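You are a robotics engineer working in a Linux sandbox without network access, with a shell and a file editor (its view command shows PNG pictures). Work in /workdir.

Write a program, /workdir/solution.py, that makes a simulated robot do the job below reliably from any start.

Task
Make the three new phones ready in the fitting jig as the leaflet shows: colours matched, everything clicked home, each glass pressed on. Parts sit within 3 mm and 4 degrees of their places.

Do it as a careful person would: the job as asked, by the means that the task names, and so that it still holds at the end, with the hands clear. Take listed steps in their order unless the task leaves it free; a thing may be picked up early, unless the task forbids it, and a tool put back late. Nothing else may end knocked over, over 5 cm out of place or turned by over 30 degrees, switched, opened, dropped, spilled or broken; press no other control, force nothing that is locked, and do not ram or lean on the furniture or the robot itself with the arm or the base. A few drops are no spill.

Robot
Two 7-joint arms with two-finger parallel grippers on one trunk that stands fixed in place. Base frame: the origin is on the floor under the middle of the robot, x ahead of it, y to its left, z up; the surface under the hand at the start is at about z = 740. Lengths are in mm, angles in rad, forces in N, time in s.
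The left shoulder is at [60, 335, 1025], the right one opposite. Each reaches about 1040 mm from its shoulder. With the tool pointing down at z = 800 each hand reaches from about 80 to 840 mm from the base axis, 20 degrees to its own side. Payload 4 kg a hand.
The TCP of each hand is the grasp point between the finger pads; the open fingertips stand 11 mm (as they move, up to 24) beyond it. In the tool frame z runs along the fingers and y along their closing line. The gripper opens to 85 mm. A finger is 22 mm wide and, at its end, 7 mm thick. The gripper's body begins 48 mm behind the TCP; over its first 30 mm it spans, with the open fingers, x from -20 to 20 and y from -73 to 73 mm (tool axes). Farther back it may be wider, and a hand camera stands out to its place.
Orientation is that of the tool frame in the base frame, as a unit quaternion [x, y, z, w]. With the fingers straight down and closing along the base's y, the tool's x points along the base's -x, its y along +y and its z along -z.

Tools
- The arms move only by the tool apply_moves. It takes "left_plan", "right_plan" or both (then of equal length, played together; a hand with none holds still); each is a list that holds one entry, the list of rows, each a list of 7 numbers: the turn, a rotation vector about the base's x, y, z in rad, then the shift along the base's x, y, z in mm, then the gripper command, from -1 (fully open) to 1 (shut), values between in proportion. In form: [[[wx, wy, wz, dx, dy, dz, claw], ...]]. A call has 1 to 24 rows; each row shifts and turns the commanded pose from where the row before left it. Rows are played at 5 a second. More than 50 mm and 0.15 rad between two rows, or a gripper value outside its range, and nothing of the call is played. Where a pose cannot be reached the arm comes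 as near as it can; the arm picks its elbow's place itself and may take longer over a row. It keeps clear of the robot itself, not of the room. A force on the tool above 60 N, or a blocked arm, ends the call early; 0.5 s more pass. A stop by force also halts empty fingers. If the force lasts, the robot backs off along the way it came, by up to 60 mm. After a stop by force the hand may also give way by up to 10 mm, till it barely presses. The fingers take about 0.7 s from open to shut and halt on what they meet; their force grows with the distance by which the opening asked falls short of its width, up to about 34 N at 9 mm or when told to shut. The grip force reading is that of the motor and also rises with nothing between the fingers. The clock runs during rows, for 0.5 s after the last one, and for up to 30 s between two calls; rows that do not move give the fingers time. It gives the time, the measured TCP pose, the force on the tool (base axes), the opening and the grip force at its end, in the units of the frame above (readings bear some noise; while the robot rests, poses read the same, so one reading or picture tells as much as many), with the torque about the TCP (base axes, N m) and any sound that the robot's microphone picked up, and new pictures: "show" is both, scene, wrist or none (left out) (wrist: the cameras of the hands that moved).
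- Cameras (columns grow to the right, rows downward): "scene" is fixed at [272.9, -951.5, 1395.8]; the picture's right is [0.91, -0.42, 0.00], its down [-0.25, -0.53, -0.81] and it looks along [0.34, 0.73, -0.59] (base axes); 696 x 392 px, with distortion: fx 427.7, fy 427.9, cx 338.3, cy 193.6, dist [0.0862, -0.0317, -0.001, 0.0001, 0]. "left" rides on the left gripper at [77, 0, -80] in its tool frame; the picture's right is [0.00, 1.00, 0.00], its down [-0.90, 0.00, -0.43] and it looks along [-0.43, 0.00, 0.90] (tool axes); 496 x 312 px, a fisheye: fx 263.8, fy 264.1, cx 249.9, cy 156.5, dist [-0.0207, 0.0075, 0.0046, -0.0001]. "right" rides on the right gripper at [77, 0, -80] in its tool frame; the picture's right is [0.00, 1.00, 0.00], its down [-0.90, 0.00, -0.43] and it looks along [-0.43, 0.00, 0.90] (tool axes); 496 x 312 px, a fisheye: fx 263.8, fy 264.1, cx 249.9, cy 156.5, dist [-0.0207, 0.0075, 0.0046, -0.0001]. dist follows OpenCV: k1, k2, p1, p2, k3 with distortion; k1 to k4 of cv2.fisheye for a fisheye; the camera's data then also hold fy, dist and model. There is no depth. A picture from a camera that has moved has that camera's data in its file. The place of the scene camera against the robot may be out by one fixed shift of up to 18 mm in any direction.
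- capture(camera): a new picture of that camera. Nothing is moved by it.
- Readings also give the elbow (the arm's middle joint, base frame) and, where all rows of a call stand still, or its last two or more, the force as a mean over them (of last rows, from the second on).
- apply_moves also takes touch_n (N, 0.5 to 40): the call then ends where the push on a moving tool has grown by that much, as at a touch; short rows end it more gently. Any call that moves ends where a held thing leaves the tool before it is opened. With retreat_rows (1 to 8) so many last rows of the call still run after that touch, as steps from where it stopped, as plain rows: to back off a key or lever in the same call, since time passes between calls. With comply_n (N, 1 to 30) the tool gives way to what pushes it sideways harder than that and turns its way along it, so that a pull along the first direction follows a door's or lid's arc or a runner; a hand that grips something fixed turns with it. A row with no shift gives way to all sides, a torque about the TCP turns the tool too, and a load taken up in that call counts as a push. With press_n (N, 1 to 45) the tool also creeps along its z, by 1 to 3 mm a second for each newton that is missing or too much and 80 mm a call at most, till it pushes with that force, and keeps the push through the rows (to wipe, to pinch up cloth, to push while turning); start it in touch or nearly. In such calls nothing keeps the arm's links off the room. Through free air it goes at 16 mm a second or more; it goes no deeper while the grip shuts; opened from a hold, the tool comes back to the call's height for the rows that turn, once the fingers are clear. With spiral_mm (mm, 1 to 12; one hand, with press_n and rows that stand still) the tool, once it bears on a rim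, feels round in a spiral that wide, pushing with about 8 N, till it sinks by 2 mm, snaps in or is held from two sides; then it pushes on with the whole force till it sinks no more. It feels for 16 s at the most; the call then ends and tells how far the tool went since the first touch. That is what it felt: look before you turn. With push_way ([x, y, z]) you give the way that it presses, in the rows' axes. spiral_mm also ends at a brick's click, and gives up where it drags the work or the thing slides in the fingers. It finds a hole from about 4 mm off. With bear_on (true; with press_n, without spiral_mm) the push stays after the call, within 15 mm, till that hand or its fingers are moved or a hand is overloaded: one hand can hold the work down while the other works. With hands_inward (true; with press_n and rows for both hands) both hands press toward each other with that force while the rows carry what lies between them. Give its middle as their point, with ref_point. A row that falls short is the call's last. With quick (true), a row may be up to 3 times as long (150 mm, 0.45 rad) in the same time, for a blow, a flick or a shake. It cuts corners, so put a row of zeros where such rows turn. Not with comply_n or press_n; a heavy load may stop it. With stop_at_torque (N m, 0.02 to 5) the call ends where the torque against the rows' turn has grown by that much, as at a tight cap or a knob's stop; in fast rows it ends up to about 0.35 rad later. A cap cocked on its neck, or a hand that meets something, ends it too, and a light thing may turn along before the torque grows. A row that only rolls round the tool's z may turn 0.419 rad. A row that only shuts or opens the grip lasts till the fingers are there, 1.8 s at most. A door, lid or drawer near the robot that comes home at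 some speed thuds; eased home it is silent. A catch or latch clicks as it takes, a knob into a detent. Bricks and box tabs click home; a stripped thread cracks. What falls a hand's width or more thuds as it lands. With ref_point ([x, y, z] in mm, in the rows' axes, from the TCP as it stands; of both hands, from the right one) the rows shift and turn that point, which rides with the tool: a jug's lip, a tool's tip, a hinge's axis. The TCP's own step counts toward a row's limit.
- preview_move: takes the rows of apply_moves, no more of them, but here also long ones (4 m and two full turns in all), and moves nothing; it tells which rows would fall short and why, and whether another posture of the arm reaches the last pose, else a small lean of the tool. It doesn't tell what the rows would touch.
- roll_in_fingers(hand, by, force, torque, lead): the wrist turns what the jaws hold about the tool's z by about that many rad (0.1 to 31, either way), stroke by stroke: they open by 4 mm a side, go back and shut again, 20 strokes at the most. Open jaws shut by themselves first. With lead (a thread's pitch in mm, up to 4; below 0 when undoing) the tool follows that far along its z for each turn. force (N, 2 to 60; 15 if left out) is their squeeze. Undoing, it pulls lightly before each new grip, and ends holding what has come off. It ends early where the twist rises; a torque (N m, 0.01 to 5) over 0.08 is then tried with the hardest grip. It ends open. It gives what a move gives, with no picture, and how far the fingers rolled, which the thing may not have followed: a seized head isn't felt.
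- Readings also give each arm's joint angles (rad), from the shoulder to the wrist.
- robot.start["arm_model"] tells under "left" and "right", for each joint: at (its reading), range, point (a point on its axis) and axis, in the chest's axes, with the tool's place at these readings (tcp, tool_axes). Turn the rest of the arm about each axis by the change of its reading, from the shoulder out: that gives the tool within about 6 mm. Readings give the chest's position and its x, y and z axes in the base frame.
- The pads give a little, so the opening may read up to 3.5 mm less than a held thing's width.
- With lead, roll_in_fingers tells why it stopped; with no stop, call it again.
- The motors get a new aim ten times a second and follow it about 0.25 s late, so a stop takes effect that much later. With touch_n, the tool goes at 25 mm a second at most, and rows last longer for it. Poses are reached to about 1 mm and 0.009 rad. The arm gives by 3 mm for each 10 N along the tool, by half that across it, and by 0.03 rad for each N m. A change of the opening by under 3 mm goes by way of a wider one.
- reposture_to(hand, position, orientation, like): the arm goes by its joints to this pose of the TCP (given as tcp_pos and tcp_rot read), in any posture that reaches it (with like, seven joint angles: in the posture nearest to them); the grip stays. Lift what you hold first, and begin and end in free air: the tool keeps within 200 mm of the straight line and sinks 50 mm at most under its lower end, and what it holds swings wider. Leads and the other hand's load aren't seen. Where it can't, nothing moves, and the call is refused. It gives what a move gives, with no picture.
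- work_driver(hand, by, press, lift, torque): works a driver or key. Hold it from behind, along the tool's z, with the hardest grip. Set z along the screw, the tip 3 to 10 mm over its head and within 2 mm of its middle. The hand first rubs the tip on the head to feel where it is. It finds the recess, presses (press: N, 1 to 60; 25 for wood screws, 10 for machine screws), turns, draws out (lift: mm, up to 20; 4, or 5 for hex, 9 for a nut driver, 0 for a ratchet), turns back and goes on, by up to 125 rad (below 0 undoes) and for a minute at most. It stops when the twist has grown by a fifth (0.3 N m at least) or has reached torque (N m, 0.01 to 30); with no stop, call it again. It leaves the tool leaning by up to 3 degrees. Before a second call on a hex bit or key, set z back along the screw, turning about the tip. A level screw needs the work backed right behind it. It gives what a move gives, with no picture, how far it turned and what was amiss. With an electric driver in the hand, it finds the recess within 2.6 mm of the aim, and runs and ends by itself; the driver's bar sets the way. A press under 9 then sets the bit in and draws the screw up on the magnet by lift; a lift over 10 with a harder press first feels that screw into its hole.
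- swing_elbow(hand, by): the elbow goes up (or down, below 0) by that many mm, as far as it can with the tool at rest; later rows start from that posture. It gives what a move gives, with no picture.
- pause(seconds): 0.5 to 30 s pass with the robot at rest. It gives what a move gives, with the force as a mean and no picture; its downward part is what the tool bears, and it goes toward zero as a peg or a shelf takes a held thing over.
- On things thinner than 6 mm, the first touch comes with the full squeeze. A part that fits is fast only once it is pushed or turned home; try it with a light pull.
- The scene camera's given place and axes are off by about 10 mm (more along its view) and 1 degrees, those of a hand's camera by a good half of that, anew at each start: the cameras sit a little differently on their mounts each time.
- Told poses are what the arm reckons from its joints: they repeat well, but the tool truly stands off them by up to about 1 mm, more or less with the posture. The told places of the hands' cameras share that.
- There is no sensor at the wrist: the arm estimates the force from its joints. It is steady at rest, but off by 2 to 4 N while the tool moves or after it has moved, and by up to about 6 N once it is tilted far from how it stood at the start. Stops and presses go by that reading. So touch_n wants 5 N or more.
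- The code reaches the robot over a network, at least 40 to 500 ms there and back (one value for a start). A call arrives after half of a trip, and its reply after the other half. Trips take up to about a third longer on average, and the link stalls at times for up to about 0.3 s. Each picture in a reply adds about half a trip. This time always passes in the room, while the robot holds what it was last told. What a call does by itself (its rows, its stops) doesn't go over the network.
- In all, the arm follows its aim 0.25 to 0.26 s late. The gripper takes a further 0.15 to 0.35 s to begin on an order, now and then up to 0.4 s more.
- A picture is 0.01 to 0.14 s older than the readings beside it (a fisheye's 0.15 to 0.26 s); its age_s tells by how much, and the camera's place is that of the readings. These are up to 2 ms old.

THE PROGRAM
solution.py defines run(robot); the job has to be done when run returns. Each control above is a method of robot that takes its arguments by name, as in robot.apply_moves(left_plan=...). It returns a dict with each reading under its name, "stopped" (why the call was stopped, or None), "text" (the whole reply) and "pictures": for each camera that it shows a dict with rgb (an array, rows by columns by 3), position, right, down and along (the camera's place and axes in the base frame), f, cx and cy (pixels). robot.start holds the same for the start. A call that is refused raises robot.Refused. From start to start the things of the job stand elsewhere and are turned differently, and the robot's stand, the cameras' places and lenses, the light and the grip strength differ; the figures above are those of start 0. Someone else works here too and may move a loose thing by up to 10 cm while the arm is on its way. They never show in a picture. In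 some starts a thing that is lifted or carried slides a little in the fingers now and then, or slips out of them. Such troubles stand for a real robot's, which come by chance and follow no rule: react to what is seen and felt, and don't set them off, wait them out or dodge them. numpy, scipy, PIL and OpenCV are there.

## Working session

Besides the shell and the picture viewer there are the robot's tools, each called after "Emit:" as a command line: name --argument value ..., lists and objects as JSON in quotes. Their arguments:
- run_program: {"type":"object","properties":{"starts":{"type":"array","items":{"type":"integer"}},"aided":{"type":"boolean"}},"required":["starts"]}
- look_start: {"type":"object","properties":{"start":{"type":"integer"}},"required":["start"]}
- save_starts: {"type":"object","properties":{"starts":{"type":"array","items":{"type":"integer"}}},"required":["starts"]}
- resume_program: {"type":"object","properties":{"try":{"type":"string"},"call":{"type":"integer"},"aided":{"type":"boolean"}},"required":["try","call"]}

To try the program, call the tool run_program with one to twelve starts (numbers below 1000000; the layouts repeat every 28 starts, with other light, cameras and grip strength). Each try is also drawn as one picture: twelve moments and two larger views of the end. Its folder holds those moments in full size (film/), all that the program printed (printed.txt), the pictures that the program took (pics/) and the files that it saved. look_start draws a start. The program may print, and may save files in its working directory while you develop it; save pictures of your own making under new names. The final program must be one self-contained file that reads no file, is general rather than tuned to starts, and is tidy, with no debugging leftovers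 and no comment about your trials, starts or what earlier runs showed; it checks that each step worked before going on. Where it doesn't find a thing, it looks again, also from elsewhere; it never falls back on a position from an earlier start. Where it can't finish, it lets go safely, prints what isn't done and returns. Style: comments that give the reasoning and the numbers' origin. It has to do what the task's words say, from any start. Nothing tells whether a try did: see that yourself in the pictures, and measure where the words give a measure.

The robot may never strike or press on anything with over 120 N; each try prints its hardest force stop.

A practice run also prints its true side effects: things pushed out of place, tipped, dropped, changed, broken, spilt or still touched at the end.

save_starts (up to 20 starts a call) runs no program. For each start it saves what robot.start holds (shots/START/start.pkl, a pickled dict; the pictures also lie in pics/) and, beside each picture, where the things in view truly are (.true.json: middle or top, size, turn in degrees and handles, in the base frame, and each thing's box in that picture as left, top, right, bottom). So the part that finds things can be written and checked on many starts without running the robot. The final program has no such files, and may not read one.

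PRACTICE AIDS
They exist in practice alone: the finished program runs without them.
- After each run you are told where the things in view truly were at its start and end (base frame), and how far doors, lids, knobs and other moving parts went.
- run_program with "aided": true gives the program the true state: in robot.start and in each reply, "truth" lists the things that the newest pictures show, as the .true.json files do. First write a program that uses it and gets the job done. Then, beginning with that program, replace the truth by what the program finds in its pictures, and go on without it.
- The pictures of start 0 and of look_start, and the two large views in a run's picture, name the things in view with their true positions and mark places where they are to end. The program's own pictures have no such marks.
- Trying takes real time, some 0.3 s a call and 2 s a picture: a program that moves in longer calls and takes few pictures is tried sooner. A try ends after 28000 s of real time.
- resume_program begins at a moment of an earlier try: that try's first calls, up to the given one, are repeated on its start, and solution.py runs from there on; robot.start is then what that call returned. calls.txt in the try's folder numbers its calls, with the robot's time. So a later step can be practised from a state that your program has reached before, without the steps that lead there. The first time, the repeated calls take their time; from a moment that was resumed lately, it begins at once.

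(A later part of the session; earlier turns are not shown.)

```bash
cd /workdir; cat src/i_straps.py
```

```text
# ---------------------------------------------------------------- the straps
# The straps lie anywhere, also in the cases and on the jig, and their buttons may be tipped
# over. So each button is first stood in the strap holder behind its bay, strap away from the
# jig. That clears the way, and leaves a short move to the eyelet for the leaflet's last step.

BUTTON_WIDTH = 2 * BUTTON_RADIUS
BUTTON_SLACKS = (14.0, 7.0)            # how much wider the fingers come down: as a rule, and at least
BITE = 3.5                             # the grip's middle: this far from an end, and inside the tips
CORD_ROOT = np.array([(x, y, -3.0) for x in (8, 12) for y in (-3.5, 3.5)])
# A hole takes a pin from about 1 mm off. The pads centre a button across them, not along them.
HOPS = [(0, 0), (-1.8, 0), (1.8, 0), (0, 1.8), (0, -1.8), (-3.4, 0), (3.4, 0),
        *product((-1.8, 1.8), repeat=2), (-5, 0), (5, 0), *product((-3.4, 3.4), (-1.8, 1.8))]
BESIDE = 150.0                         # from hand to hand when both work; a gripper's body is 146 wide
STRAP_ASIDE = 0.9                      # within this of straight ahead, a strap misses the jig and the next hole


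def button_grips(button):
    """All ways to grip a button by its top or, at a cost, its foot: the tool's poses in its frame, and the costs."""
    level = np.cross(button.R[:, 2], Z) @ button.R     # the closing line that is level is among them
    spins = np.arctan2(-level[0], level[1]) + np.arange(24) * np.pi / 12
    foot, spin, pitch, along = np.array(list(product((0, 1), spins, np.arange(-14, 15) * 0.13, (-6.5, -4, 0, 4, 6.5)))).T
    axes = turn(spin[:, None] * Z) @ turn((pitch + np.pi * foot)[:, None] * Y) @ DOWN
    tip, middles = tip_reach(BUTTON_WIDTH), ((BUTTON_HALF - BITE) * (1 - 2 * foot))[:, None] * Z
    grips = Pose(middles - axes[..., 0] * along[:, None] - axes[..., 2] * (tip - BITE), axes)
    x, y, z = ((CORD_ROOT - grips.p[:, None]) @ axes).transpose(2, 0, 1)
    on_cord = np.minimum(np.minimum(FINGER_HALF + 3 - abs(x), tip + 3 - z), abs(y) - 5).max(1).clip(0)
    return grips, 0.5 * on_cord ** 2 + 0.5 * (along / 6.5) ** 2 + 2 * foot


def stances(headings, tilts):
    """A button's axes for all these ways of its strap and of leaning; with heading and lean."""
    leans = [tilt * heading(k * np.pi / 4) for tilt in tilts for k in range(8 if tilt else 1)]
    way, lean = map(np.array, zip(*product(headings, leans)))
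    return turn(lean) @ turn(way[:, None] * Z), way, np.linalg.norm(lean, axis=1)


def pinned(mouth, axes, tilt):
    """Poses of a button with its pin in a hole; leaning, its rim keeps it a little higher."""
    return Pose(mouth + (BUTTON_RADIUS * np.sin(tilt) - 4)[:, None] * Z + (BUTTON_HALF + 4) * axes[..., 2], axes)


def in_holder(room, hand, colour):
    """Poses for a button in the holder, and their costs. A pin 0.3 askew still goes in."""
    axes, way, tilt = stances(wrap(np.arange(24) * np.pi / 12), (0, 0.14, 0.3))
    # With its strap the wrong way it takes a second go to turn it.
    cost = np.where(abs(way) < STRAP_ASIDE - 0.2, (way / 0.6) ** 2, 6) + (tilt / 0.14) ** 2
    return pinned(room.hole(hand, colour), axes, tilt), cost


def in_eyelet(room, hand, colour):
    """The same for its case's eyelet; the strap must not come to lie on the phone."""
    axes, way, tilt = stances(np.arange(-5, 6) * np.pi / 12, (0, 0.06, 0.14, 0.3))
    return pinned(room.eyelet(hand, colour) + Z, axes, tilt), (way / 0.6) ** 2 + (tilt / 0.08) ** 2


def on_table(spot):
    """The same for the table. It cannot stand on its pin, so it is leant to fall over with its
    top toward the robot, from where it is easiest to stand up."""
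    axes, way, tilt = stances(wrap(np.arange(24) * np.pi / 12), (0.5, 0.9, 1.25, np.pi / 2))
    height = BUTTON_HALF * np.cos(tilt) + np.maximum(PIN * np.cos(tilt), BUTTON_RADIUS * np.sin(tilt))
    return Pose(spot + height[:, None] * Z, axes), 2 * axes[:, 0, 2] / np.sin(tilt) + 2 + 2 * np.maximum(-axes[:, 2, 0], 0)


def burden(hand, tools, buttons, most):
    """The cost of the tool's lean and the arm's strain; endless if the fingers would reach under the button."""
    lean = np.arccos(np.clip(-tools.R[..., 2, 2], -1, 1))
    tips = tools.p[..., 2] + tools.R[..., 2, 2] * tip_reach(BUTTON_WIDTH) - abs(tools.R[..., 2, :2]) @ [FINGER_HALF, BUTTON_WIDTH]
    return np.where((lean < most) & (tips > buttons.p[..., 2] - BUTTON_HALF - 2), (lean / 0.4) ** 2, np.inf) + hand.strain(tools)


def hindrance(hand, tool, opening, boxes):
    """The cost of what stands round the hand."""
    cost = crowding(tool.place(hand_sweep(opening, BUTTON_WIDTH)), boxes)
    return cost if cost < np.inf and hand.leaflet_gap(tool, opening) > 5 else np.inf


def cheapest_goal(hand, grips, costs, goals, opening, boxes, bound=np.inf):
    """The best pair of a grip and a goal, if it costs less than `bound`: cost, the grip's index, goal."""
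    poses, goal_cost = goals
    ends = poses[None] @ grips[:, None]
    total = costs[:, None] + goal_cost + burden(hand, ends, poses, 1.1)
    best = (bound, None, None)
    for k, g in zip(*np.unravel_index(np.argsort(total, axis=None)[:2000], total.shape)):
        if total[k, g] >= best[0]:
            break
        cost = total[k, g] + hindrance(hand, ends[k, g], opening, boxes)
        if cost < best[0]:
            best = (cost, k, poses[g])
    return best


def snag(room, strap):
    """Where along the leaflet's foot a cord may run in under it, or None.

    A button 97 or more from the foot, as in the holder, is too far off for its cord to do that.
    """
    x, y, _ = room.hand.leaflet.local(strap.cord).T
    caught = (x > -15) & (abs(y) < LEAFLET_HALF)
    near = strap.pose is None or room.hand.leaflet.local(strap.pose.p)[0] > -97
    return float(np.median(y[caught])) if near and caught.any() else None


def takers(room, strap):
    """The hands that may take a strap. At a snag, the other one needs room on the leaflet beside it."""
    y = snag(room, strap)
    return [hand for hand in room.hands if y is None or BESIDE - hand.sign * y < LEAFLET_HALF - 15]


def plan_button(room, colour, goals_for):
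    """The best Hold for taking a button to one of goals_for(hand), and that goal; or None."""
    strap = room.straps[colour]
    boxes = room.obstacles(but=strap)
    grips, grip_cost = button_grips(strap.pose)
    tools = strap.pose @ grips
    best, plan = np.inf, None
    for (tight, slack), hand in product(enumerate(BUTTON_SLACKS), takers(room, strap)):
        opening = BUTTON_WIDTH + slack
        costs = grip_cost + burden(hand, tools, strap.pose, 0.65) + 1.5 * tight + 0.5 * (hand is not room.hand)
        for k in np.flatnonzero(costs < best):
            costs[k] += hindrance(hand, tools[k], opening, boxes)
        kept = np.argsort(costs)[:min(300, (costs < best).sum())]
        best, k, goal = cheapest_goal(hand, grips[kept], costs[kept], goals_for(hand), opening, boxes, best)
        if goal is not None:
            plan = Hold(hand, tools[kept[k]], grips[kept[k]], strap, BUTTON_WIDTH, opening), goal
    return plan


def button_hints(room, colour):
    """Places to look for a button, from the likeliest to a new survey of the table."""
    strap = room.straps[colour]
    if strap.pose is not None:
        yield strap.pose.p
        hand = room.hand
        hand.travel(hand.view_pose(strap.pose.p, 270, 0.35), CARRY)
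        yield from (thickest for thickest, _ in room.strap_patches(hand.look(), colour, strap.pose.p, (170, 170))[:2])
        room.look_round()
    patches = [thickest for thickest, _ in room.strap_patches(room.survey, colour, *FIELD)]
    # In or on the case of its own colour, a strap hardly shows in the survey.
    cases = [thing.pose.p for thing in room.loose if thing.part.feature == colour]
    yield from patches[:1] + cases + patches[1:4]
    room.look_round()
    yield from (thickest for thickest, _ in room.strap_patches(room.survey, colour, *FIELD)[:3])


def views_round(hand, point):
    """Three close pictures, far enough apart to tell height and lean."""
    hand.set_opening(OPEN)
    views = []
    for back, aside in ((0.35, 0.45), (0.35, -0.45), (0.05, 0.0)):
        hand.travel(hand.view_pose(np.array([*point[:2], TABLE + 12]), 145, back, aside), 800 if views else CARRY)
        views.append(hand.look())
    return views


def locate_button(room, colour):
    """Find a strap's button and its cord in close pictures."""
    strap = room.straps[colour]
    for near in button_hints(room, colour):
        for _ in range(2):
            views = views_round(room.hand_near(near), near)
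            avoid = [room.eyelet(room.hand, colour) - 5 * Z]
            for case in [thing for thing in room.loose if thing.part.feature == colour]:
                if flat_distance(case.pose.p, near) < 130:
                    find_again(room, case, views[2])
                avoid += [way.place(Case.EYELET - 2 * Z) for way in (case.pose, case.pose.reversed())]
            pose, score = find_button(views, colour, near, 75, avoid)
            if score < 0.33:
                break
            if flat_distance(pose.p, near) < 40:
                strap.pose = pose
                patches = room.strap_patches(Survey(views), colour, pose.p, (100, 100))
                strap.cord = np.concatenate([pose.p[None], *(points for _, points in patches[:2])])
                return
            near = pose.p              # at the pictures' edge: look at it squarely
    for _, strap.cord in room.strap_patches(room.survey, colour, *FIELD)[:1]:
        pull_by_cord(room, strap)
    raise Setback(f"the {strap.name} was not found")


def steady_leaflet(hand, y):
    """Set the shut fingers on the leaflet's face, low down, and leave them bearing on it."""
    spot = hand.leaflet.place([30 * LEAFLET_LEAN - 7, y, 30])
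    outward = heading(hand.bearing(spot))

    def tool(lean):
        axes = tool_axes(hand.bearing(spot) + np.pi, lean * np.cross(outward, Z))    # camera on the upper side
        return Pose(spot - tip_reach(0) * axes[:, 2], axes)

    goal = min(map(tool, (0.75, 0.65, 0.55, 0.85)), key=hand.strain)
    hand.set_opening(0.0)
    hand.travel(goal.shifted(20 * Z - 40 * goal.R[:, 2]), 900.0)
    hand.move(goal.raised(20), 15.0)
    hand.descend(goal.raised(-20), touch=5, step=2.0)
    # Nearly straight down, so that it stands the firmer without being pushed away.
    hand.play([REST] * 8, press_n=20.0, push_way=[0.2, 0.0, -0.98], bear_on=True)


def lift_strap(room, hold):
    """Lift a gripped strap just clear.

    A cord under the leaflet jams there and would drag it along. So the other hand steadies the
    leaflet while the cord is drawn out, which takes up to 8 N.
    """
    hand, y = hold.hand, snag(room, hold.thing)
    hand.load, hold.thing.missed = hold, 0
    hand.lift(14 if y is None else 8)
    if y is None:
        return
    helper = room.other(hand)
    try:
        steady_leaflet(helper, y + BESIDE * helper.sign)
        hand.move(hand.aim.raised(22), 4.0)
        gap = -hand.leaflet.local(hand.aim.place(tip_reach(0) * Z))[0]
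        hand.move(hand.aim.shifted(min(gap - 112, 0) * heading(hand.leaflet.yaw)), 3.0)
    finally:
        helper.lift(60)
        helper.park()


def release_button(room, hold):
    """Let go with the fingers as wide as there is room for; its springy cord, pressing on a
    pad, would lever the button out of its hole as they rise."""
    hand, boxes = hold.hand, room.obstacles(but=hold.thing)
    hold.opening = next((wide for wide in (56.0, 44.0) if hindrance(hand, hand.pose, wide, boxes) < np.inf), hold.opening)
    let_go(hold)


def take_button(room, hold):
    """Grip a button and lift it just clear."""
    hand, strap = room.use(hold.hand), hold.thing
    strap.missed += 1
    hand.set_opening(hold.opening)
    hand.travel(hold.tool.raised(18), CARRY)
    # A last look from just above shows whether it has been moved.
    scorer = ButtonView(hand.look(), strap.colour)
    score = polish_button([scorer], strap.pose.p, strap.pose.R[:, 2])[0]
    if scorer.blob(strap.pose.p[None])[0][0] and score < 0.2:
        raise Setback(f"the {strap.name} has moved")
    hand.move(hold.tool.raised(14))
    if hand.descend(hold.tool, touch=6, step=2.0) > 2.5:
        raise Setback(f"the fingers met something over the {strap.name}")
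    hand.set_opening(0.0)
    if not hold.firm:
        raise Setback(f"the fingers missed the {strap.name}")
    lift_strap(room, hold)


def carry_button(hold, goal):
    """High enough for the 75 mm strap to hang free; then down beyond the goal and back to it,
    so that the strap is drawn out behind the button and not under its pin."""
    hand, tool = hold.hand, goal @ hold.grip
    beyond = tool.shifted(45 * heading(goal.yaw) + 30 * Z)
    hand.travel(hand.leaning_out(beyond), TABLE + 150)
    hand.move(tool.raised(20), 12.0)


def find_hole(room, hold, goal, hops):
    """Lower the pin into its hole.

    Where it lands on the rim, 6 too high, it hops on to the next spot; rubbing round for the
    hole would drag the light holder along. As the button may have slid down in the fingers,
    a spot that is well lower than the others counts too.
    """
    hand, tool = hold.hand, goal @ hold.grip
    heights = {}

    def touch_down(hop):
        spot = tool.shifted(turn(Z * hand.yaw) @ [*hop, 0])
        if heights:
            hand.lift(8)
        hand.home_in(spot.raised(hand.aim.p[2] - spot.p[2] if heights else 14))
        heights[hop] = hand.descend(spot.raised(-2), touch=5, step=1.0) - 2
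        if not hold.firm:
            raise Setback(f"the {hold.thing.name} has slipped out")

    for hop in hops:
        touch_down(hop)
        lowest = min(heights, key=heights.get)
        if room.clicked:
            return
        if heights[lowest] < max(3, np.median(list(heights.values())) - 4):
            if lowest != hop:
                touch_down(lowest)
            return
    raise Setback(f"the pin of the {hold.thing.name} found no hole")


def spare_spot(room, strap):
    """A bare place for a strap on the table before its bay."""
    return room.free_spot(room.hole(room.hand, strap.colour) * [0, 1, 1] + 440 * X, 50, 50, but=strap)


def lay_button_aside(room, hold, goal=None):
    """Lay the held button on the table; without a goal, in the best way that its grip allows."""
    hand, strap = hold.hand, hold.thing
    if goal is None:
        spot = spare_spot(room, strap)
        goal = cheapest_goal(hand, hold.grip[None], np.zeros(1), on_table(spot), hold.opening, room.obstacles(but=strap))[2]
        goal = goal or Pose(spot + 13 * Z, hand.aim.R @ hold.grip.R.T)
    carry_button(hold, goal)
    hand.descend((goal @ hold.grip).raised(-1), touch=5)
    let_go(hold)
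    strap.cord = strap.pose.p + np.arange(0, 80, 10)[:, None] * heading(goal.yaw)


def plan_cord(room, strap):
    """The best Hold across a strap's cord, with none of it under the fingers; or None."""
    boxes, hands, opening = np.array(room.obstacles(but=strap)), takers(room, strap), 26.0
    best, hold = np.inf, None
    for point, yaw, pitch in product(strap.cord[::2], np.arange(12) * np.pi / 6, (0, -0.25, 0.25)):
        spot = Pose.level(*point[:2], boxes[gaps(point[None] * [1, 1, 0], boxes) < 0, 5].max() + 2, yaw)
        axes = tool_axes(0, -pitch * Y)                # pitched, the fingers' lower corner does the gripping
        grip = Pose(np.array([24 * pitch, 0, FINGER_HALF * abs(pitch)]) - tip_reach(0) * axes[:, 2], axes)
        x, y, _ = abs(spot.local(strap.cord)).T
        cost = (((x < 16) & (abs(y - 17) < 8)).sum() - min(((x < 8) & (y < 4)).sum(), 8)
                + 20 * abs(pitch) + 0.2 * (spot.p[2] - TABLE))
        for hand in hands if cost < best else ():
            total = cost + hand.strain(spot @ grip) + hindrance(hand, spot.raised(1) @ grip, opening, boxes)
            if total < best:
                best, hold = total, Hold(hand, spot @ grip, grip, strap, 4.0, opening)
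    return hold


def pull_by_cord(room, strap):
    """Lift a strap by its cord and lay it on the open table, as its button is hemmed in or hidden."""
    middle = strap.cord.mean(0)
    hand = room.hand_near(middle)
    hand.set_opening(OPEN)
    hand.travel(hand.view_pose(middle, 170, 0.05), CARRY)
    patches = room.strap_patches(hand.look(), strap.colour, middle, (90, 90))
    strap.cord = patches[0][1] if patches else strap.cord
    hold = plan_cord(room, strap) if patches else None
    if hold is None:
        raise Setback(f"the {strap.colour} strap cannot be gripped where it lies")
    hand = room.use(hold.hand)
    hand.set_opening(hold.opening)
    hand.travel(hold.tool.raised(20), CARRY)
    hand.descend(hold.tool.raised(-12), touch=5)
    hand.move(hand.pose.raised(1))
    hold.width = hand.set_opening(0.0)                 # one strand, two, or the button itself
    if hold.width < 1:
        raise Setback(f"the fingers missed the {strap.colour} strap")
    lift_strap(room, hold)
    lay_button_aside(room, hold, Pose(spare_spot(room, strap) + 8 * Z, hand.aim.R @ hold.grip.R.T))


def is_parked(room, colour):
    """Whether a button stands in its hole with its strap clear of the jig's bays and eyelets."""
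    strap = room.straps[colour]
    return (flat_distance(strap.pose.place(-11 * Z), room.hole(room.hand, colour)) < 8 and strap.pose.tilt < 0.4
            and abs(strap.pose.yaw) < STRAP_ASIDE + 0.5
            and (room.hand.jig.local(strap.cord)[:, 0] < 82).sum() < 4)


def hole_is_free(room, colour):
    hole = room.hole(room.hand, colour)
    return all(flat_distance(strap.cord, hole).min() > 18 for strap in room.straps.values() if strap.colour != colour)


def park_strap(room, colour):
    """Stand a button in the holder, by way of the table if one grip won't do.

    While another strap covers its hole it waits on the table, and False says to come back.
    One that will not stand is left there, out of the way.
    """
    strap = room.straps[colour]
    for moves in range(5):
        locate_button(room, colour)
        if is_parked(room, colour):
            return True
        free, hopeful = hole_is_free(room, colour), moves < 4
        plan = plan_button(room, colour, lambda hand: in_holder(room, hand, colour)) if free and hopeful else None
        if plan and strap.missed <= 2:
            take_button(room, plan[0])
            carry_button(*plan)
            find_hole(room, *plan, HOPS)
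            release_button(room, plan[0])
            continue
        spot = spare_spot(room, strap)
        plan = plan_button(room, colour, lambda hand: on_table(spot))
        if plan is None or strap.missed > 2:
            pull_by_cord(room, strap)
        else:
            take_button(room, plan[0])
            lay_button_aside(room, *plan)
        if not free:
            return False
    return True


def is_pinned(room, colour):
    """Whether a button stands in its case's eyelet."""
    pose, eyelet = room.straps[colour].pose, room.eyelet(room.hand, colour)
    return flat_distance(pose.place(-11 * Z), eyelet) < 3.5 and pose.p[2] < eyelet[2] + BUTTON_HALF + 5


def push_button(room, colour):
    push_on(room, lambda hand: room.eyelet(hand, colour) + [4, 0, 2 * BUTTON_HALF + 1], 0.0, 15.0)


def pin_strap(room, colour):
    """One try at pinning a strap's button into its case's eyelet."""
    strap = room.straps[colour]
    locate_button(room, colour)
    plan = plan_button(room, colour, lambda hand: in_eyelet(room, hand, colour))
    if plan is None or strap.missed > 2:
        park_strap(room, colour)
        raise Setback(f"the {strap.name} had to be set upright first")
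    hold, goal = plan
    take_button(room, hold)
    if flat_distance(strap.pose.p, goal.p) > 90 or strap.pose.tilt > 0.4:
        carry_button(hold, goal)
    else:
        hold.hand.travel((goal @ hold.grip).raised(20), (goal @ hold.grip).p[2] + 20)
    find_hole(room, hold, goal, HOPS[:7])              # farther out it would land beside the eyelet
    if not room.clicked:
        hold.hand.press(13.0)                          # it snaps at about 5 N
    release_button(room, hold)
    locate_button(room, colour)
    if is_pinned(room, colour) and not room.clicked:   # it went in askew, and now stands straight
        push_button(room, colour)
    if not room.clicked:
        raise Setback(f"the {strap.name} did not click home")
    strap.pinned = True
```

```bash
cd /workdir; cat src/h_flat.py src/j_job.py
```

```text
# ---------------------------------------------------------------- fitting the flat parts

CARRY = TABLE + 85                     # TCP height at which a part clears a tab that stands in the jig


@dataclass
class Hold:
    """A way to take a thing: the hand, its pose at the thing, and its pose in the thing's frame."""
    hand: Hand
    tool: Pose
    grip: Pose
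    thing: object
    width: float
    opening: float                     # of the fingers as they come down, and as they let go

    @property
    def firm(self):
        """Whether the opening is the thing's width; the pads give by a few tenths."""
        return abs(self.hand.width - self.width) < min(2.5, 0.6 * self.width)


def plan_part(room, thing, goal_for):
    """The best Hold for taking a part to goal_for(hand) without a new grip, or None."""
    part, boxes = thing.part, room.obstacles(but=thing)
    pitches = np.arange(-part.steepest, part.steepest + 0.01, 0.07)
    best, hold = np.inf, None
    for way, (spot, height, bite_cost), flip, pitch in product((thing.pose, thing.pose.reversed())[:1 + part.two_ways],
                                                               part.bites, (0, np.pi), pitches):
        grip = part.grip(spot, height, flip, pitch)
        for hand, roll, (tight, slack) in product(room.hands, part.rolls, enumerate(part.slacks)):
            tool = way.varied([0, 0, 0.5 * part.size[1] * abs(roll), 1000 * roll, 0, 0]) @ grip
            cost = (bite_cost + (pitch / 0.15) ** 2 + 30 * abs(roll) + 0.1 * flip + 1.5 * tight
                    + 0.5 * (hand is not room.hand) + hand.strain(tool) + hand.strain(goal_for(hand) @ grip))
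            if cost < best and hand.leaflet_gap(tool, OPEN) > 5:
                cost += crowding(tool.place(hand_sweep(part.width + slack, part.width)), boxes, inside=6)
                if cost < best:
                    best, hold = cost, Hold(hand, tool, grip, thing, part.width, part.width + slack)
    return hold


def find_again(room, thing, view):
    """Bring a part's pose up to date; someone may have moved it by 10 cm. False if it is gone."""
    part = thing.part
    fits = [part.settle(thing.pose, view)]
    if fits[0][1] < 0.75 or room.is_other(thing, *fits[0]):
        hits = [hit for height in {TABLE, TABLE + part.rest, JIG_TOP + part.seat}
                for hit in part.spot(view, thing.pose.p, (120, 120), height)]
        fits += [part.settle(rough, view) for _, rough in sorted(hits, key=lambda hit: -hit[0])[:10]]
    fits = [(pose, share) for pose, share in fits if share > 0.5 and not room.is_other(thing, pose, share)]
    if fits:
        thing.pose = likeliest(fits)[0]
    return bool(fits)


def look_aside(thing, first):
    """Take a second picture 60 mm to the side of the first, for a part's height and tilt."""
    hand = first.hand
    side = np.sign((hand.shoulder - thing.pose.p) @ heading(hand.yaw + np.pi / 2))
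    hand.travel(hand.view_pose(thing.pose.p, 170, 0.25, 0.35 * side, hand.yaw), CARRY)
    pose, share = thing.part.triangulate(thing.pose, [first, hand.look()])
    if share > 0.5:
        thing.pose = pose


def look_for(room, thing, hold):
    """Look at a part from over its grip, and failing that from higher up."""
    hand = room.use(hold.hand) if hold else room.hand_near(thing.pose.p)
    hand.set_opening(OPEN)
    poses = [hand.view_pose(thing.pose.p, height, back) for height, back in ((190, 0.3), (280, 0.4))]
    for pose in [hand.drawn_in(hold.tool.raised(70)), *poses] if hold else poses:
        hand.travel(pose, CARRY)
        view = hand.look()
        if find_again(room, thing, view):
            if not isinstance(thing.part, Glass):
                look_aside(thing, view)
            return
    room.loose.remove(thing)
    room.blanks.append((thing.part.name, thing.pose.p))
    raise Setback(f"the {thing.part.name} is not where it was")


def take_part(room, thing, goal_for):
    """Grip a part and lift it. Gives the Hold, or None if no hand can take it to that goal."""
    part = thing.part
    look_for(room, thing, plan_part(room, thing, goal_for))
    hold = plan_part(room, thing, goal_for)
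    if hold is None:
        return None
    hand = room.use(hold.hand)
    hand.set_opening(hold.opening)
    hand.travel(hold.tool.raised(part.size[2] + 6), CARRY)
    # A last look from just above: it is the most exact, and shows if the part has been moved.
    pose, share = part.refit(thing.pose, hand.look())
    if part.two_ways and pose.R[:, 0] @ thing.pose.R[:, 0] < 0:
        pose = pose.reversed()
    change = pose @ thing.pose.inverse()
    if share < 0.5 or np.linalg.norm(pose.p - thing.pose.p) > 8 or abs(change.yaw) > 0.15:
        raise Setback(f"the {part.name} has moved")
    thing.pose, hold.tool = pose, change @ hold.tool
    thing.missed += 1
    hand.move(hold.tool.raised(part.size[2] + 4))
    if hand.descend(hold.tool, touch=7, step=3.0) > 2.5:
        raise Setback(f"the fingers met something over the {part.name}")
    hand.set_opening(part.squeeze)
    if not hold.firm:
        raise Setback(f"the fingers missed the {part.name}")
    hand.load, thing.missed = hold, 0
    hand.lift(6)
    # Where it overlaps another part, it is drawn away from that, so as not to turn it over.
    away = sum((unit((pose.p - other.pose.p) * [1, 1, 0]) for other in room.loose
                if other is not thing and other.overlaps(thing)), np.zeros(3))
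    if away.any():
        hand.move(hand.drawn_in(hand.aim.shifted(40 * unit(away) + 8 * Z)), 10.0)
    return hold


def carry_part(hold, goal):
    """Bring the held part over its goal, and see how far it has slid in the fingers. Gives the picture."""
    hand, part = hold.hand, hold.thing.part
    hand.travel(hand.drawn_in((goal @ hold.grip).raised(part.hover)), CARRY)
    if not hold.firm:
        raise Setback(f"the {part.name} has slipped out")
    view = hand.look()
    pose = part.in_hand(hand.pose @ hold.grip.inverse(), view)
    if pose is not None:
        hold.grip = pose.inverse() @ hand.pose
    return view


def lower_part(hold, goal):
    """Bring the held part down at its goal till it touches. Gives the tool's pose for it to be home."""
    tool = goal @ hold.grip
    hold.hand.home_in(tool.raised(8))  # the rims that it goes between are up to 6 high
    hold.hand.descend(tool.raised(-3), touch=5, step=1.2)
    return tool


def let_go(hold):
    """Open the fingers and rise. Notes where the thing was left."""
    hand = hold.hand
    hold.thing.pose = hand.pose @ hold.grip.inverse()
    hand.set_opening(hold.opening)
    hand.load = None
    hand.lift(45)


def put_aside(room, hold):
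    """Lay the held part on the table before the jig, where either hand can grip it anew."""
    goal = room.spare_place(hold.thing)
    carry_part(hold, goal)
    lower_part(hold, goal)
    let_go(hold)


def misfit(thing, goal, view):
    """How far the ends of a part that was let go are off its goal, in the worst of the three
    directions; endless if it isn't to be seen there."""
    pose, share = thing.part.fit(goal, view)
    if share < 0.5:
        return np.inf
    thing.pose = pose
    ends = np.array([-X, X]) * thing.part.size[0] / 2
    return abs(goal.local(pose.place(ends * np.sign(pose.R[:, 0] @ goal.R[:, 0]))) - ends).max()


def push_on(room, point_for, opening, force, rows=5):
    """Push down on point_for(hand) with the tips of the empty fingers, as upright as may be."""
    def choice(hand, flip, lean):
        axes = tool_axes(hand.jig.yaw + flip, -lean * Y)
        tool = Pose(point_for(hand) + FINGER_HALF * np.sin(lean) * Z - tip_reach(opening) * axes[:, 2], axes)
        return (lean / 0.15) ** 2 + 0.1 * flip + (hand is not room.hand) + hand.strain(tool), hand, tool

    _, hand, tool = min((choice(*way) for way in product(room.hands, (0, np.pi), np.arange(0, 0.5, 0.04))),
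                        key=lambda found: found[0])
    room.use(hand).set_opening(opening)
    hand.travel(tool.raised(6), CARRY)
    hand.move(tool.raised(6))
    hand.descend(tool.raised(-2))
    hand.press(force, rows)
    hand.lift(45)


def push_part(room, part, colour, along=0.0):
    """Push on a part that lies in its bay."""
    push_on(room, lambda hand: room.bay(hand, colour, part).place([along, 0, part.size[2]]), part.astride, part.push)


def click_part(room, hold, colour):
    """Press a case, a phone or a bumper home."""
    hand, thing, part = hold.hand, hold.thing, hold.thing.part
    goal = room.bay(hand, colour, part)
    carry_part(hold, goal)
    tool = lower_part(hold, goal)
    if not room.clicked:
        hand.press(part.push)
    if not room.clicked and hand.pose.p[2] > tool.p[2] + 2.2:    # it stands on a rim
        hand.press(part.push, spiral_mm=3)
    let_go(hold)
    miss = misfit(thing, goal, hand.look())
    for along in (0, -35, 35):
        if part.snaps and not room.clicked and miss < 4.5:
            push_part(room, part, colour, along)
    if part.snaps and not room.clicked:
        raise Setback(f"the {part.name} did not click home")
    # The pictures are out by up to 3.5 in the bay; a part on top of its brackets is 5 too high.
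    if miss > 4.5 and not (part.snaps and miss == np.inf):
        raise Setback(f"the {part.name} does not lie right")


def inside_bumper(room, view, colour):
    """The place for a glass, by the bumper in a picture; the case has some play in its bay."""
    goal = room.bay(view.hand, colour, Glass)
    bumper, share = fit_edges(Bumper(), room.bay(view.hand, colour, Bumper), [view], LEVEL)
    return Pose.level(*bumper.p[:2], goal.p[2], bumper.yaw) if share > 0.5 and flat_distance(bumper.p, goal.p) < 4 else goal


def lay_glass(room, hold, colour):
    """Lay a glass into its bumper, where it has 1.6 to spare all round, and press it on.

    It is pressed only once it is seen to lie inside: on the rim it would prise the bumper off.
    """
    thing, glass = hold.thing, hold.thing.part

    def check(limit):
        view = room.hand.look()
        if misfit(thing, inside_bumper(room, view, colour), view) > limit:
            raise Setback("the glass does not lie inside its bumper")

    view = carry_part(hold, room.bay(hold.hand, colour, glass))
    lower_part(hold, inside_bumper(room, view, colour))
    let_go(hold)
    check(1.8)
    push_on(room, lambda hand: room.bay(hand, colour, glass).place(0.7 * Z), glass.astride, glass.push, rows=15)
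    check(2.6)


def seat_part(room, thing, colour):
    """Take a part to a bay and press it home; a Setback if it isn't."""
    part = thing.part
    hold = take_part(room, thing, lambda hand: room.bay(hand, colour, part))
    if hold is None:
        hold = take_part(room, thing, lambda hand: room.spare_place(thing))
        if hold is not None:
            put_aside(room, hold)
        raise Setback(f"no hand can take the {part.name} to its bay in one go")
    (lay_glass if isinstance(part, Glass) else click_part)(room, hold, colour)
    room.loose.remove(thing)
    room.seated[colour].append(part)


def fit_part(room, part, colour):
    """One try at fitting a part of that kind in a bay."""
    def known():
        return [thing for thing in room.loose if thing.part.name == part.name]

    if all(thing.missed >= 2 for thing in known()):
        room.look_round()
        room.search(part)
    if not known():
        raise Setback(f"no {part.name} is to be seen")
    goal = room.bay(room.hand, colour, part)
    # First one that lies in the bay's way; of two that overlap, the one that lies askew is on top.
    seat_part(room, max(known(), key=lambda thing: (
        thing.overlaps(Loose(part, goal)), -thing.missed,
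        any(thing.overlaps(other) for other in known() if other is not thing) * abs(np.sin(thing.pose.yaw - goal.yaw)),
        -flat_distance(thing.pose.p, goal.p))), colour)


# ---------------------------------------------------------------- the job

def recover(room):
    """After a setback: rise, lay down what is still held, and note where it is."""
    hand = room.hand
    hold = hand.load
    if hold is None:
        if hand.opening < 60:
            hand.set_opening(min(max(hand.width, hand.opening) + 8, OPEN))
        hand.lift(30)
    elif not hold.firm:
        let_go(hold)
        pose = hold.thing.pose
        hold.thing.pose = Pose.level(*pose.p[:2], TABLE, pose.yaw)
    else:
        hand.lift(20)
        (put_aside if isinstance(hold.thing, Loose) else lay_button_aside)(room, hold)


def persist(room, tries, step, *arguments):
    """Try a step till it works. Gives its result, or None when it is given up."""
    setbacks = (Setback, room.hand.robot.Refused)
    for _ in range(tries):
        try:
            return step(room, *arguments) is not False
        except setbacks as why:
            print(f"Setback: {why}.")
        for _ in range(3):
            try:
                recover(room)
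                break
            except setbacks as why:
                print(f"Setback while letting go: {why}.")
    return None


def clear_straps(room):
    """Stand all buttons in the holder: first those whose hole is free, and of those the nearest."""
    waiting = list(COLOURS)
    for _ in range(8):
        if waiting:
            colour = min(waiting, key=lambda colour: (
                not hole_is_free(room, colour), flat_distance(room.straps[colour].cord, room.hole(room.hand, colour)).min()))
            if persist(room, 6, park_strap, colour) is not False:
                waiting.remove(colour)


def mend_joints(room, colour):
    """While something that was heard to come off is still off, press that bay's joints home again."""
    strap = room.straps[colour]
    for part, along in product([part for part in room.seated[colour] if part.snaps][-1:], (0, -35, 35)):
        if room.joint_lost:
            push_part(room, part, colour, along)
    if room.joint_lost and strap.pinned:
        locate_button(room, colour)
        if is_pinned(room, colour):
            push_button(room, colour)
        else:
            strap.pinned = False


def review_glass(room, colour):
    """See that a glass still lies inside its bumper; if two pictures deny it, it counts as loose again."""
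    hand = room.hand_near(room.bay(room.hand, colour, Glass).p)
    thing = Loose(Glass(), room.bay(hand, colour, Glass))
    hand.set_opening(OPEN)
    for height, back in ((150, 0.45), (170, 0.2)):
        hand.travel(hand.view_pose(room.bay(hand, colour, Glass).p, height, back), CARRY)
        view = hand.look()
        if misfit(thing, inside_bumper(room, view, colour), view) < 3:
            return
    room.seated[colour].pop()
    room.loose.append(thing)


def assemble(room):
    """Those of the leaflet's steps that are not done yet, in their order, each for all three bays."""
    for level, colour in product(range(4), COLOURS):
        if len(room.seated[colour]) == level:
            room.begin_step()
            persist(room, 8, fit_part, parts_for(colour)[level], colour)
            persist(room, 2, mend_joints, colour)
    for colour in COLOURS:
        if room.seated[colour] and not room.straps[colour].pinned:
            room.begin_step()
            persist(room, 8, pin_strap, colour)


def faults(room):
    """What is not done, as far as pictures and sounds have told."""
    found = [f"the {part.name} of the {colour} bay is not fitted"
             for colour in COLOURS for part in parts_for(colour)[len(room.seated[colour]):]]
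    found += [f"the {strap.name} is not pinned" for strap in room.straps.values() if not strap.pinned]
    return found + ["a part was heard to come off, and did not click home again"] * room.joint_lost


def run(robot):
    room = Room(robot)
    if persist(room, 3, Room.learn):
        clear_straps(room)
        for _ in range(2):             # the second round makes good what the review finds
            assemble(room)
            for colour in COLOURS:
                persist(room, 2, mend_joints, colour)
                if len(room.seated[colour]) == 4:
                    persist(room, 2, review_glass, colour)
            if not faults(room):
                break
    persist(room, 3, Room.withdraw)
    for fault in faults(room):
        print(f"Not done: {fault}.")
    if not faults(room):
        print("All three phones are ready.")
```

```bash
cd /workdir; cat x/dev.py x/trace.py x/load.py x/ov.sh; cat t21.py | head -60; ls runs/026_start84 | head -20; ls runs/026_start84/*.pkl | wc -l
```

```text
import pickle, time as _t
np.set_printoptions(precision=1,suppress=True,linewidth=170)
import builtins as _b
_LOG=open('log.txt','w',buffering=1)
def print(*a,**k): _b.print(*a,file=_LOG,**k)
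TAG=['']; NSHOT=[0]; TRUTH={}
_look=Hand.look
def _dev_look(self):
    r=self.ear.note(self.robot.capture(camera=self.side)); p=r['pictures'][self.side]
    v=View(p,self); v.truth=r.get('truth'); v.n=NSHOT[0]
    import sys as _s
    f=_s._getframe(1); names=[]
    while f and len(names)<4: names.append(f.f_code.co_name); f=f.f_back
    pickle.dump(dict(pic=p,side=self.side,truth=v.truth,tag=TAG[0],by=names,reading={k:x for k,x in self.reading.items() if k not in('pictures','text','arm_model')},
        mount=self.mount,white=self.white,jig=None if self.jig is None else (self.jig.p,self.jig.R)),open(f'p{NSHOT[0]:03d}.pkl','wb'))
    NSHOT[0]+=1
    return v
Hand.look=_dev_look
_play=Hand.play
_STD=('time','tcp_pos','tcp_rot','wrist_force','mean force','torque','gripper_width','grasp_force','joint angles','elbow','joints allow','chest ')
NCALL=[0]
def _dev_play(self,rows,**o):
    s=_play(self,rows,**o)
    ex=[x[:200] for x in self.reading['text'].split('\n') if x and not any(k in x.split(':')[0] for k in _STD)]
    ex=[('TOUCH' if 'force on the tool changed' in e and 'touch_n' in o else e) for e in ex]
    if ex: print('      >>',self.side[0],'t',self.reading['time'],self.pose.p,ex)
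    return s
Hand.play=_dev_play
def st(h,tag=''):
    e=h.aim.inverse()@h.pose
    print(tag,h.side[0],'t',h.reading['time'],h.pose.p,'err',h.pose.p-h.aim.p,Rotation.from_matrix(e.R).as_rotvec()*1000,'F',h.reading[h.side+'_wrist_force'],'w',h.width,'g',h.reading[h.side+'_grasp_force'],'q',np.round(h.reading[h.side+'_joint angles'],1),'yaw %.2f'%h.yaw)
import functools as _f, traceback as _tb
LAST={'truth':[]}
_l2=Hand.look
def _look2(self):
    v=_l2(self); LAST['truth']=v.truth or []; LAST['n']=v.n; return v
Hand.look=_look2
_N={'phone':'compact phone','bumper':'front bumper','glass':'screen glass'}
def _tr(name,p):
    n=_N.get(name,'strap button' if 'strap' in name else 'compact case')
    T=[t for t in LAST['truth'] if t['name']==n]
    if not T: return ''
    t=min(T,key=lambda t:np.linalg.norm(np.array(t['centre'])-p))
    return f"| true-est {np.array(t['centre'])-p} yaw {t['yaw']+90:.0f} tilt {t['tilt']}"
def _ps(p): return f"{p.p} y{np.degrees(p.yaw):.1f} t{np.degrees(p.tilt):.1f}"
def _thing(t):
    if isinstance(t,Loose): return f"{t.part.name} {_ps(t.pose)} "+_tr(t.part.name,t.pose.place([7.5*isinstance(t.part,Case),0,t.part.size[2]/2]))
    return f"{t.colour} {_ps(t.pose)} "+_tr('strap',t.pose.place([0,0,-3]))
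def _lean(p): return int(np.degrees(angle_between(p.R[:,2],-Z)))
def _wrap(name,after=None,before=None):
    f=globals()[name]
    @_f.wraps(f)
    def g(*a,**k):
        if before: print(before(*a,**k))
        r=f(*a,**k)
        if after:
            s=after(r,*a,**k)
            if s: print('  ',s)
        return r
    globals()[name]=g
_wrap('fit_part',before=lambda room,part,c:f"== {part.name} -> {c} t={room.hand.reading['time']} pic {NSHOT[0]}")
_wrap('park_strap',before=lambda room,c:f"== park {c} t={room.hand.reading['time']} pic {NSHOT[0]}")
_wrap('pin_strap',before=lambda room,c:f"== pin {c} t={room.hand.reading['time']} pic {NSHOT[0]}")
_wrap('find_again',lambda r,room,t,v:f"p{v.n} find {r} {_thing(t)}")
_wrap('look_aside',lambda r,t,v:f"stereo {_thing(t)}")
_wrap('steady_leaflet',lambda r,h,y:f"steady {h.side} {h.pose.p} F {h.reading[h.side+'_wrist_force']}")
_wrap('take_part',lambda h,room,t,g:h and f"took {h.hand.side} w{h.hand.width} pitch {_lean(h.grip)} tool yaw {np.degrees(h.hand.yaw):.0f} {_thing(t)}")
_wrap('find_button',lambda r,V,c,near,*a:f"p{V[0].n} button score {r[1]:.2f} near {near[:2]} "+('' if r[0] is None else _ps(r[0])+_tr('strap',r[0].place([0,0,-3]))))
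_wrap('plan_button',lambda r,room,c,g:'no plan' if r is None else f"plan {r[0].hand.side} pick {_lean(r[0].tool)} put {_lean(r[1]@r[0].grip)} goal {_ps(r[1])}")
_wrap('plan_cord',lambda h,room,s:'no cord plan' if h is None else f"cord plan {h.hand.side} {_ps(h.tool)}")
_wrap('take_button',lambda r,room,h:f"took w{h.hand.width}")
_wrap('lower_part',lambda tool,h,goal:f"touch err {h.hand.pose.p-tool.p} rot {Rotation.from_matrix(h.hand.pose.R@tool.R.T).as_rotvec()*1000} F {h.hand.reading[h.hand.side+'_wrist_force']}")
_wrap('let_go',before=lambda h:f"   release {_ps(h.hand.pose@h.grip.inverse())} F {h.hand.reading[h.hand.side+'_wrist_force']} w{h.hand.width}->{h.opening} joints {h.hand.ear.joints}")
_wrap('misfit',lambda r,t,g,v:f"p{v.n} misfit {r:.1f} goal {_ps(g)} {_thing(t)}")
_wrap('push_on',lambda r,room,p,o,f,**k:f"pushed {p(room.hand)} joints {room.ear.joints}")
_wrap('find_hole',lambda r,room,h,g,hops:f"hole at {h.hand.pose.p-(g@h.grip).p}")
_press=Hand.press
def _press2(self,f,rows=5,**o):
    p=self.pose.p; _press(self,f,rows,**o); print('      press',f,o,'moved',self.pose.p-p,'F',self.reading[self.side+'_wrist_force'])
Hand.press=_press2
_ih=Part.in_hand
def _in_hand(self,e,v):
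    p=_ih(self,e,v)
    if p is None: print(f'   p{v.n} in hand None')
    else:
        d=e.inverse()@p; print(f'   p{v.n} in hand',d.p,Rotation.from_matrix(d.R).as_rotvec()*1000,_tr(self.name,p.place([7.5*isinstance(self,Case),0,self.size[2]/2])))
    return p
Part.in_hand=_in_hand
_persist=persist
def persist(room,tries,step,*a):
    def guarded(*b):
        try: return step(*b)
        except (Setback,room.hand.robot.Refused): raise
        except Exception: print('CRASH',_tb.format_exc()); raise Setback('crash')
    return _persist(room,tries,guarded,*a)
_run=run
_T0=_t.time()
def run(robot):
    try: _run(robot)
    except BaseException: print(_tb.format_exc()); raise
    print('END t',robot.pause(seconds=0.5)['time'],'pics',NSHOT[0],'wall',int(_t.time()-_T0),'cpu',int(_t.process_time()))
import glob,pickle,os,sys,time
exec(''.join(open(f).read() for f in sorted(glob.glob('/workdir/src/[a-z]_*.py'))))
np.set_printoptions(precision=1,suppress=True,linewidth=170)
class _R: pass
def load(d,only=None):
    D=[pickle.load(open(f,'rb')) for f in sorted(glob.glob(d+'/p[0-9]*.pkl'))]
    H={};V=[]
    for n,x in enumerate(D):
        s=x['side']
        if s not in H:
            r=_R(); r.start=x['reading']; h=H[s]=Hand(r,s,Ear())
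            last=[y for y in D if y['side']==s][-1]
            h.mount,h.white=last['mount'],last['white']; h.jig=last['jig'] and Pose(*last['jig'])
            if h.jig: h.leaflet=Pose.level(h.jig.p[0]+195,h.jig.p[1],TABLE)
        H[s].reading=x['reading']; v=View(x['pic'],H[s]); v.tag=x['tag']; v.truth=x['truth'] or []; v.by=x['by']; v.n=n; v.time=x['reading']['time']; V.append(v)
    return H,V
RUNS=sorted(glob.glob('/workdir/runs/01[23]_start*'))
def bgr(v,gain=1.0): return np.clip(v.picture['rgb'][:,:,::-1]*(gain*140/v.hand.white[::-1]),0,255).astype(np.uint8).copy()
def tile(ims,cols,out='/workdir/v/m.png'):
    h=max(i.shape[0] for i in ims); w=max(i.shape[1] for i in ims); rows=(len(ims)+cols-1)//cols
    M=np.zeros((rows*h,cols*w,3),np.uint8)
    for k,i in enumerate(ims):
        if i.ndim==2: i=cv2.cvtColor(i.astype(np.uint8),cv2.COLOR_GRAY2BGR)
        M[k//cols*h:k//cols*h+i.shape[0],k%cols*w:k%cols*w+i.shape[1]]=i
    cv2.imwrite(out,M)
def crop(v,p,half=40,scale=3,pts=(),gain=1.0,text=None):
    c=v.project(np.array(p,float)); im=bgr(v,gain)
    M=np.array([[-scale,0,scale*(half+c[0])],[0,-scale,scale*(half+c[1])]],float)
    n=int(2*half*scale); o=cv2.warpAffine(im,M,(n,n),flags=cv2.INTER_CUBIC)
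    for P,col in pts:
        uv=P if P.shape[-1]==2 else v.project(P)
        for u in uv@M[:,:2].T+M[:,2]: cv2.circle(o,(int(u[0]*8),int(u[1]*8)),6,col,-1,cv2.LINE_AA,3)
    if text: cv2.putText(o,text,(2,12),0,0.42,(0,255,255),1)
    return o
def mosaic(V,step=1.5,z=745):
    G=level_grid([590,-60,z],310,640,step); best=np.full(G.shape[:2],1e9); out=np.zeros(G.shape,np.uint8)
    for v in V:
        uv=v.project(G); d=np.linalg.norm(G-v.camera.p,axis=-1); d[sample(v.clear,uv)<0.99]=1e9
        m=d<best; out[m]=sample(bgr(v),uv)[m]; best=np.minimum(best,d)
    return out[::-1,::-1].copy()
def room_of(H,V):
    room=Room.__new__(Room); room.hands=[H['left'],H['right']]; room.hand=H['left']; room.ear=Ear(); room.earlier=0; room.rounds=0
    room.stands,room.loose,room.blanks=[],[],[]; room.straps={c:Strap(c) for c in COLOURS}; room.seated={c:[] for c in COLOURS}
    cal=[v for v in V if 'calibrate' in v.by]; sv=[v for v in V if v.tag=='survey' or 'sweep' in v.by][:10]
    room.survey=Survey(sv); room.bays=dict(zip(COLOURS,BAYS)); room.holder=find_holder(cal); l=find_leaflet(cal+sv,room.holder)
    for h in room.hands: h.leaflet=h.jig@l
    return room
#!/bin/bash
# overview of a batch: setbacks per step
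for d in "$@"; do echo "# $d"; grep -E "^(==|Setback|CRASH|END|Not done|All)" $d/log.txt | python3 -c "
import sys,re
out=[];step=None
for l in sys.stdin:
    l=l.strip()
    if l.startswith('=='): step=re.sub(r' pic (\d+)',r' p\1',l[3:]); step=re.sub(r't=(\d+)\.\d',r't\1',step)
    elif l.startswith('Setback') or l.startswith('CRASH'): out.append('['+str(step)+'] '+l.replace('Setback: ','').replace('the ','').replace('fell short of its goal','short').replace('stopped in row','row')[:75])
    else: out.append(l)
print('\n'.join('  '+o for o in out))"; done
import sys
src=open('t12.py').read().split("if __name__")[0]; exec(src)
kind=sys.argv[1]
data=list(cases(RUNS+sorted(glob.glob('runs/016_*'))+sorted(glob.glob('runs/021_*'))[::2],[k for k in KIND if kind in k]))
def bump(a,b,c,d,e):
    def edges(self,eye):
        p,n=rounded_outline(126.7,61.8,9,3.0)
        return [wall_edge('light',p,n,a,b,eye,least=0.12),wall_edge('light',p-c*n,-n,d,e,eye,least=0.12)]
    Bumper.edges=edges
def case(L,W,a,b):
    def edges(self,eye):
        points,normals=rounded_outline(L,W,9.5,2.5)
        whole = (abs(points[:, 0]) > 17) & ((abs(points[:, 0]) < 60) | (abs(points[:, 1]) < 4) | (points[:, 0] * points[:, 1] < 0))
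        return [wall_edge(self.feature,points[whole],normals[whole],a,b,eye)]
    Case.edges=edges
for par in {'bumper':eval(sys.argv[2]),'case':[(126.3,61.5,0,7),(126.5,61.8,1.3,6.2),(126.5,61.8,1.3,6.8)]}[kind]:
    {'bumper':bump,'case':case}[kind](*par); rows={}
    for d,v,by,t,part in data:
        if t['tilt']>0: continue
        P=true_pose(t,part); P.p[2]=t['foot_top_z'][0]
        if kind=='case' and part.mark(v,P.varied([15,0,0,0,0,3141]))>part.mark(v,P): P=P.varied([15,0,0,0,0,3141])
        pose,s=fit_edges(part,P,[v],LEVEL); sg=np.sign(P.R[:,0]@(P.p-v.camera.p)); e=P.local(pose.p)*sg
        rows.setdefault(by[:4].rstrip('01')+('J' if over_jig(v.hand,P.p) else ''),[]).append([s,*e[:2]])
    np.set_printoptions(precision=2); print(par)
    for k,a in sorted(rows.items()): a=np.array(a); print('   ',k,len(a),'med',np.median(a,0),'sd',a.std(0))
calls.txt
film
film.png
log.txt
p000.pkl
p001.pkl
p002.pkl
p003.pkl
p004.pkl
p005.pkl
p006.pkl
p007.pkl
p008.pkl
p009.pkl
p010.pkl
p011.pkl
p012.pkl
p013.pkl
p014.pkl
p015.pkl
24
```

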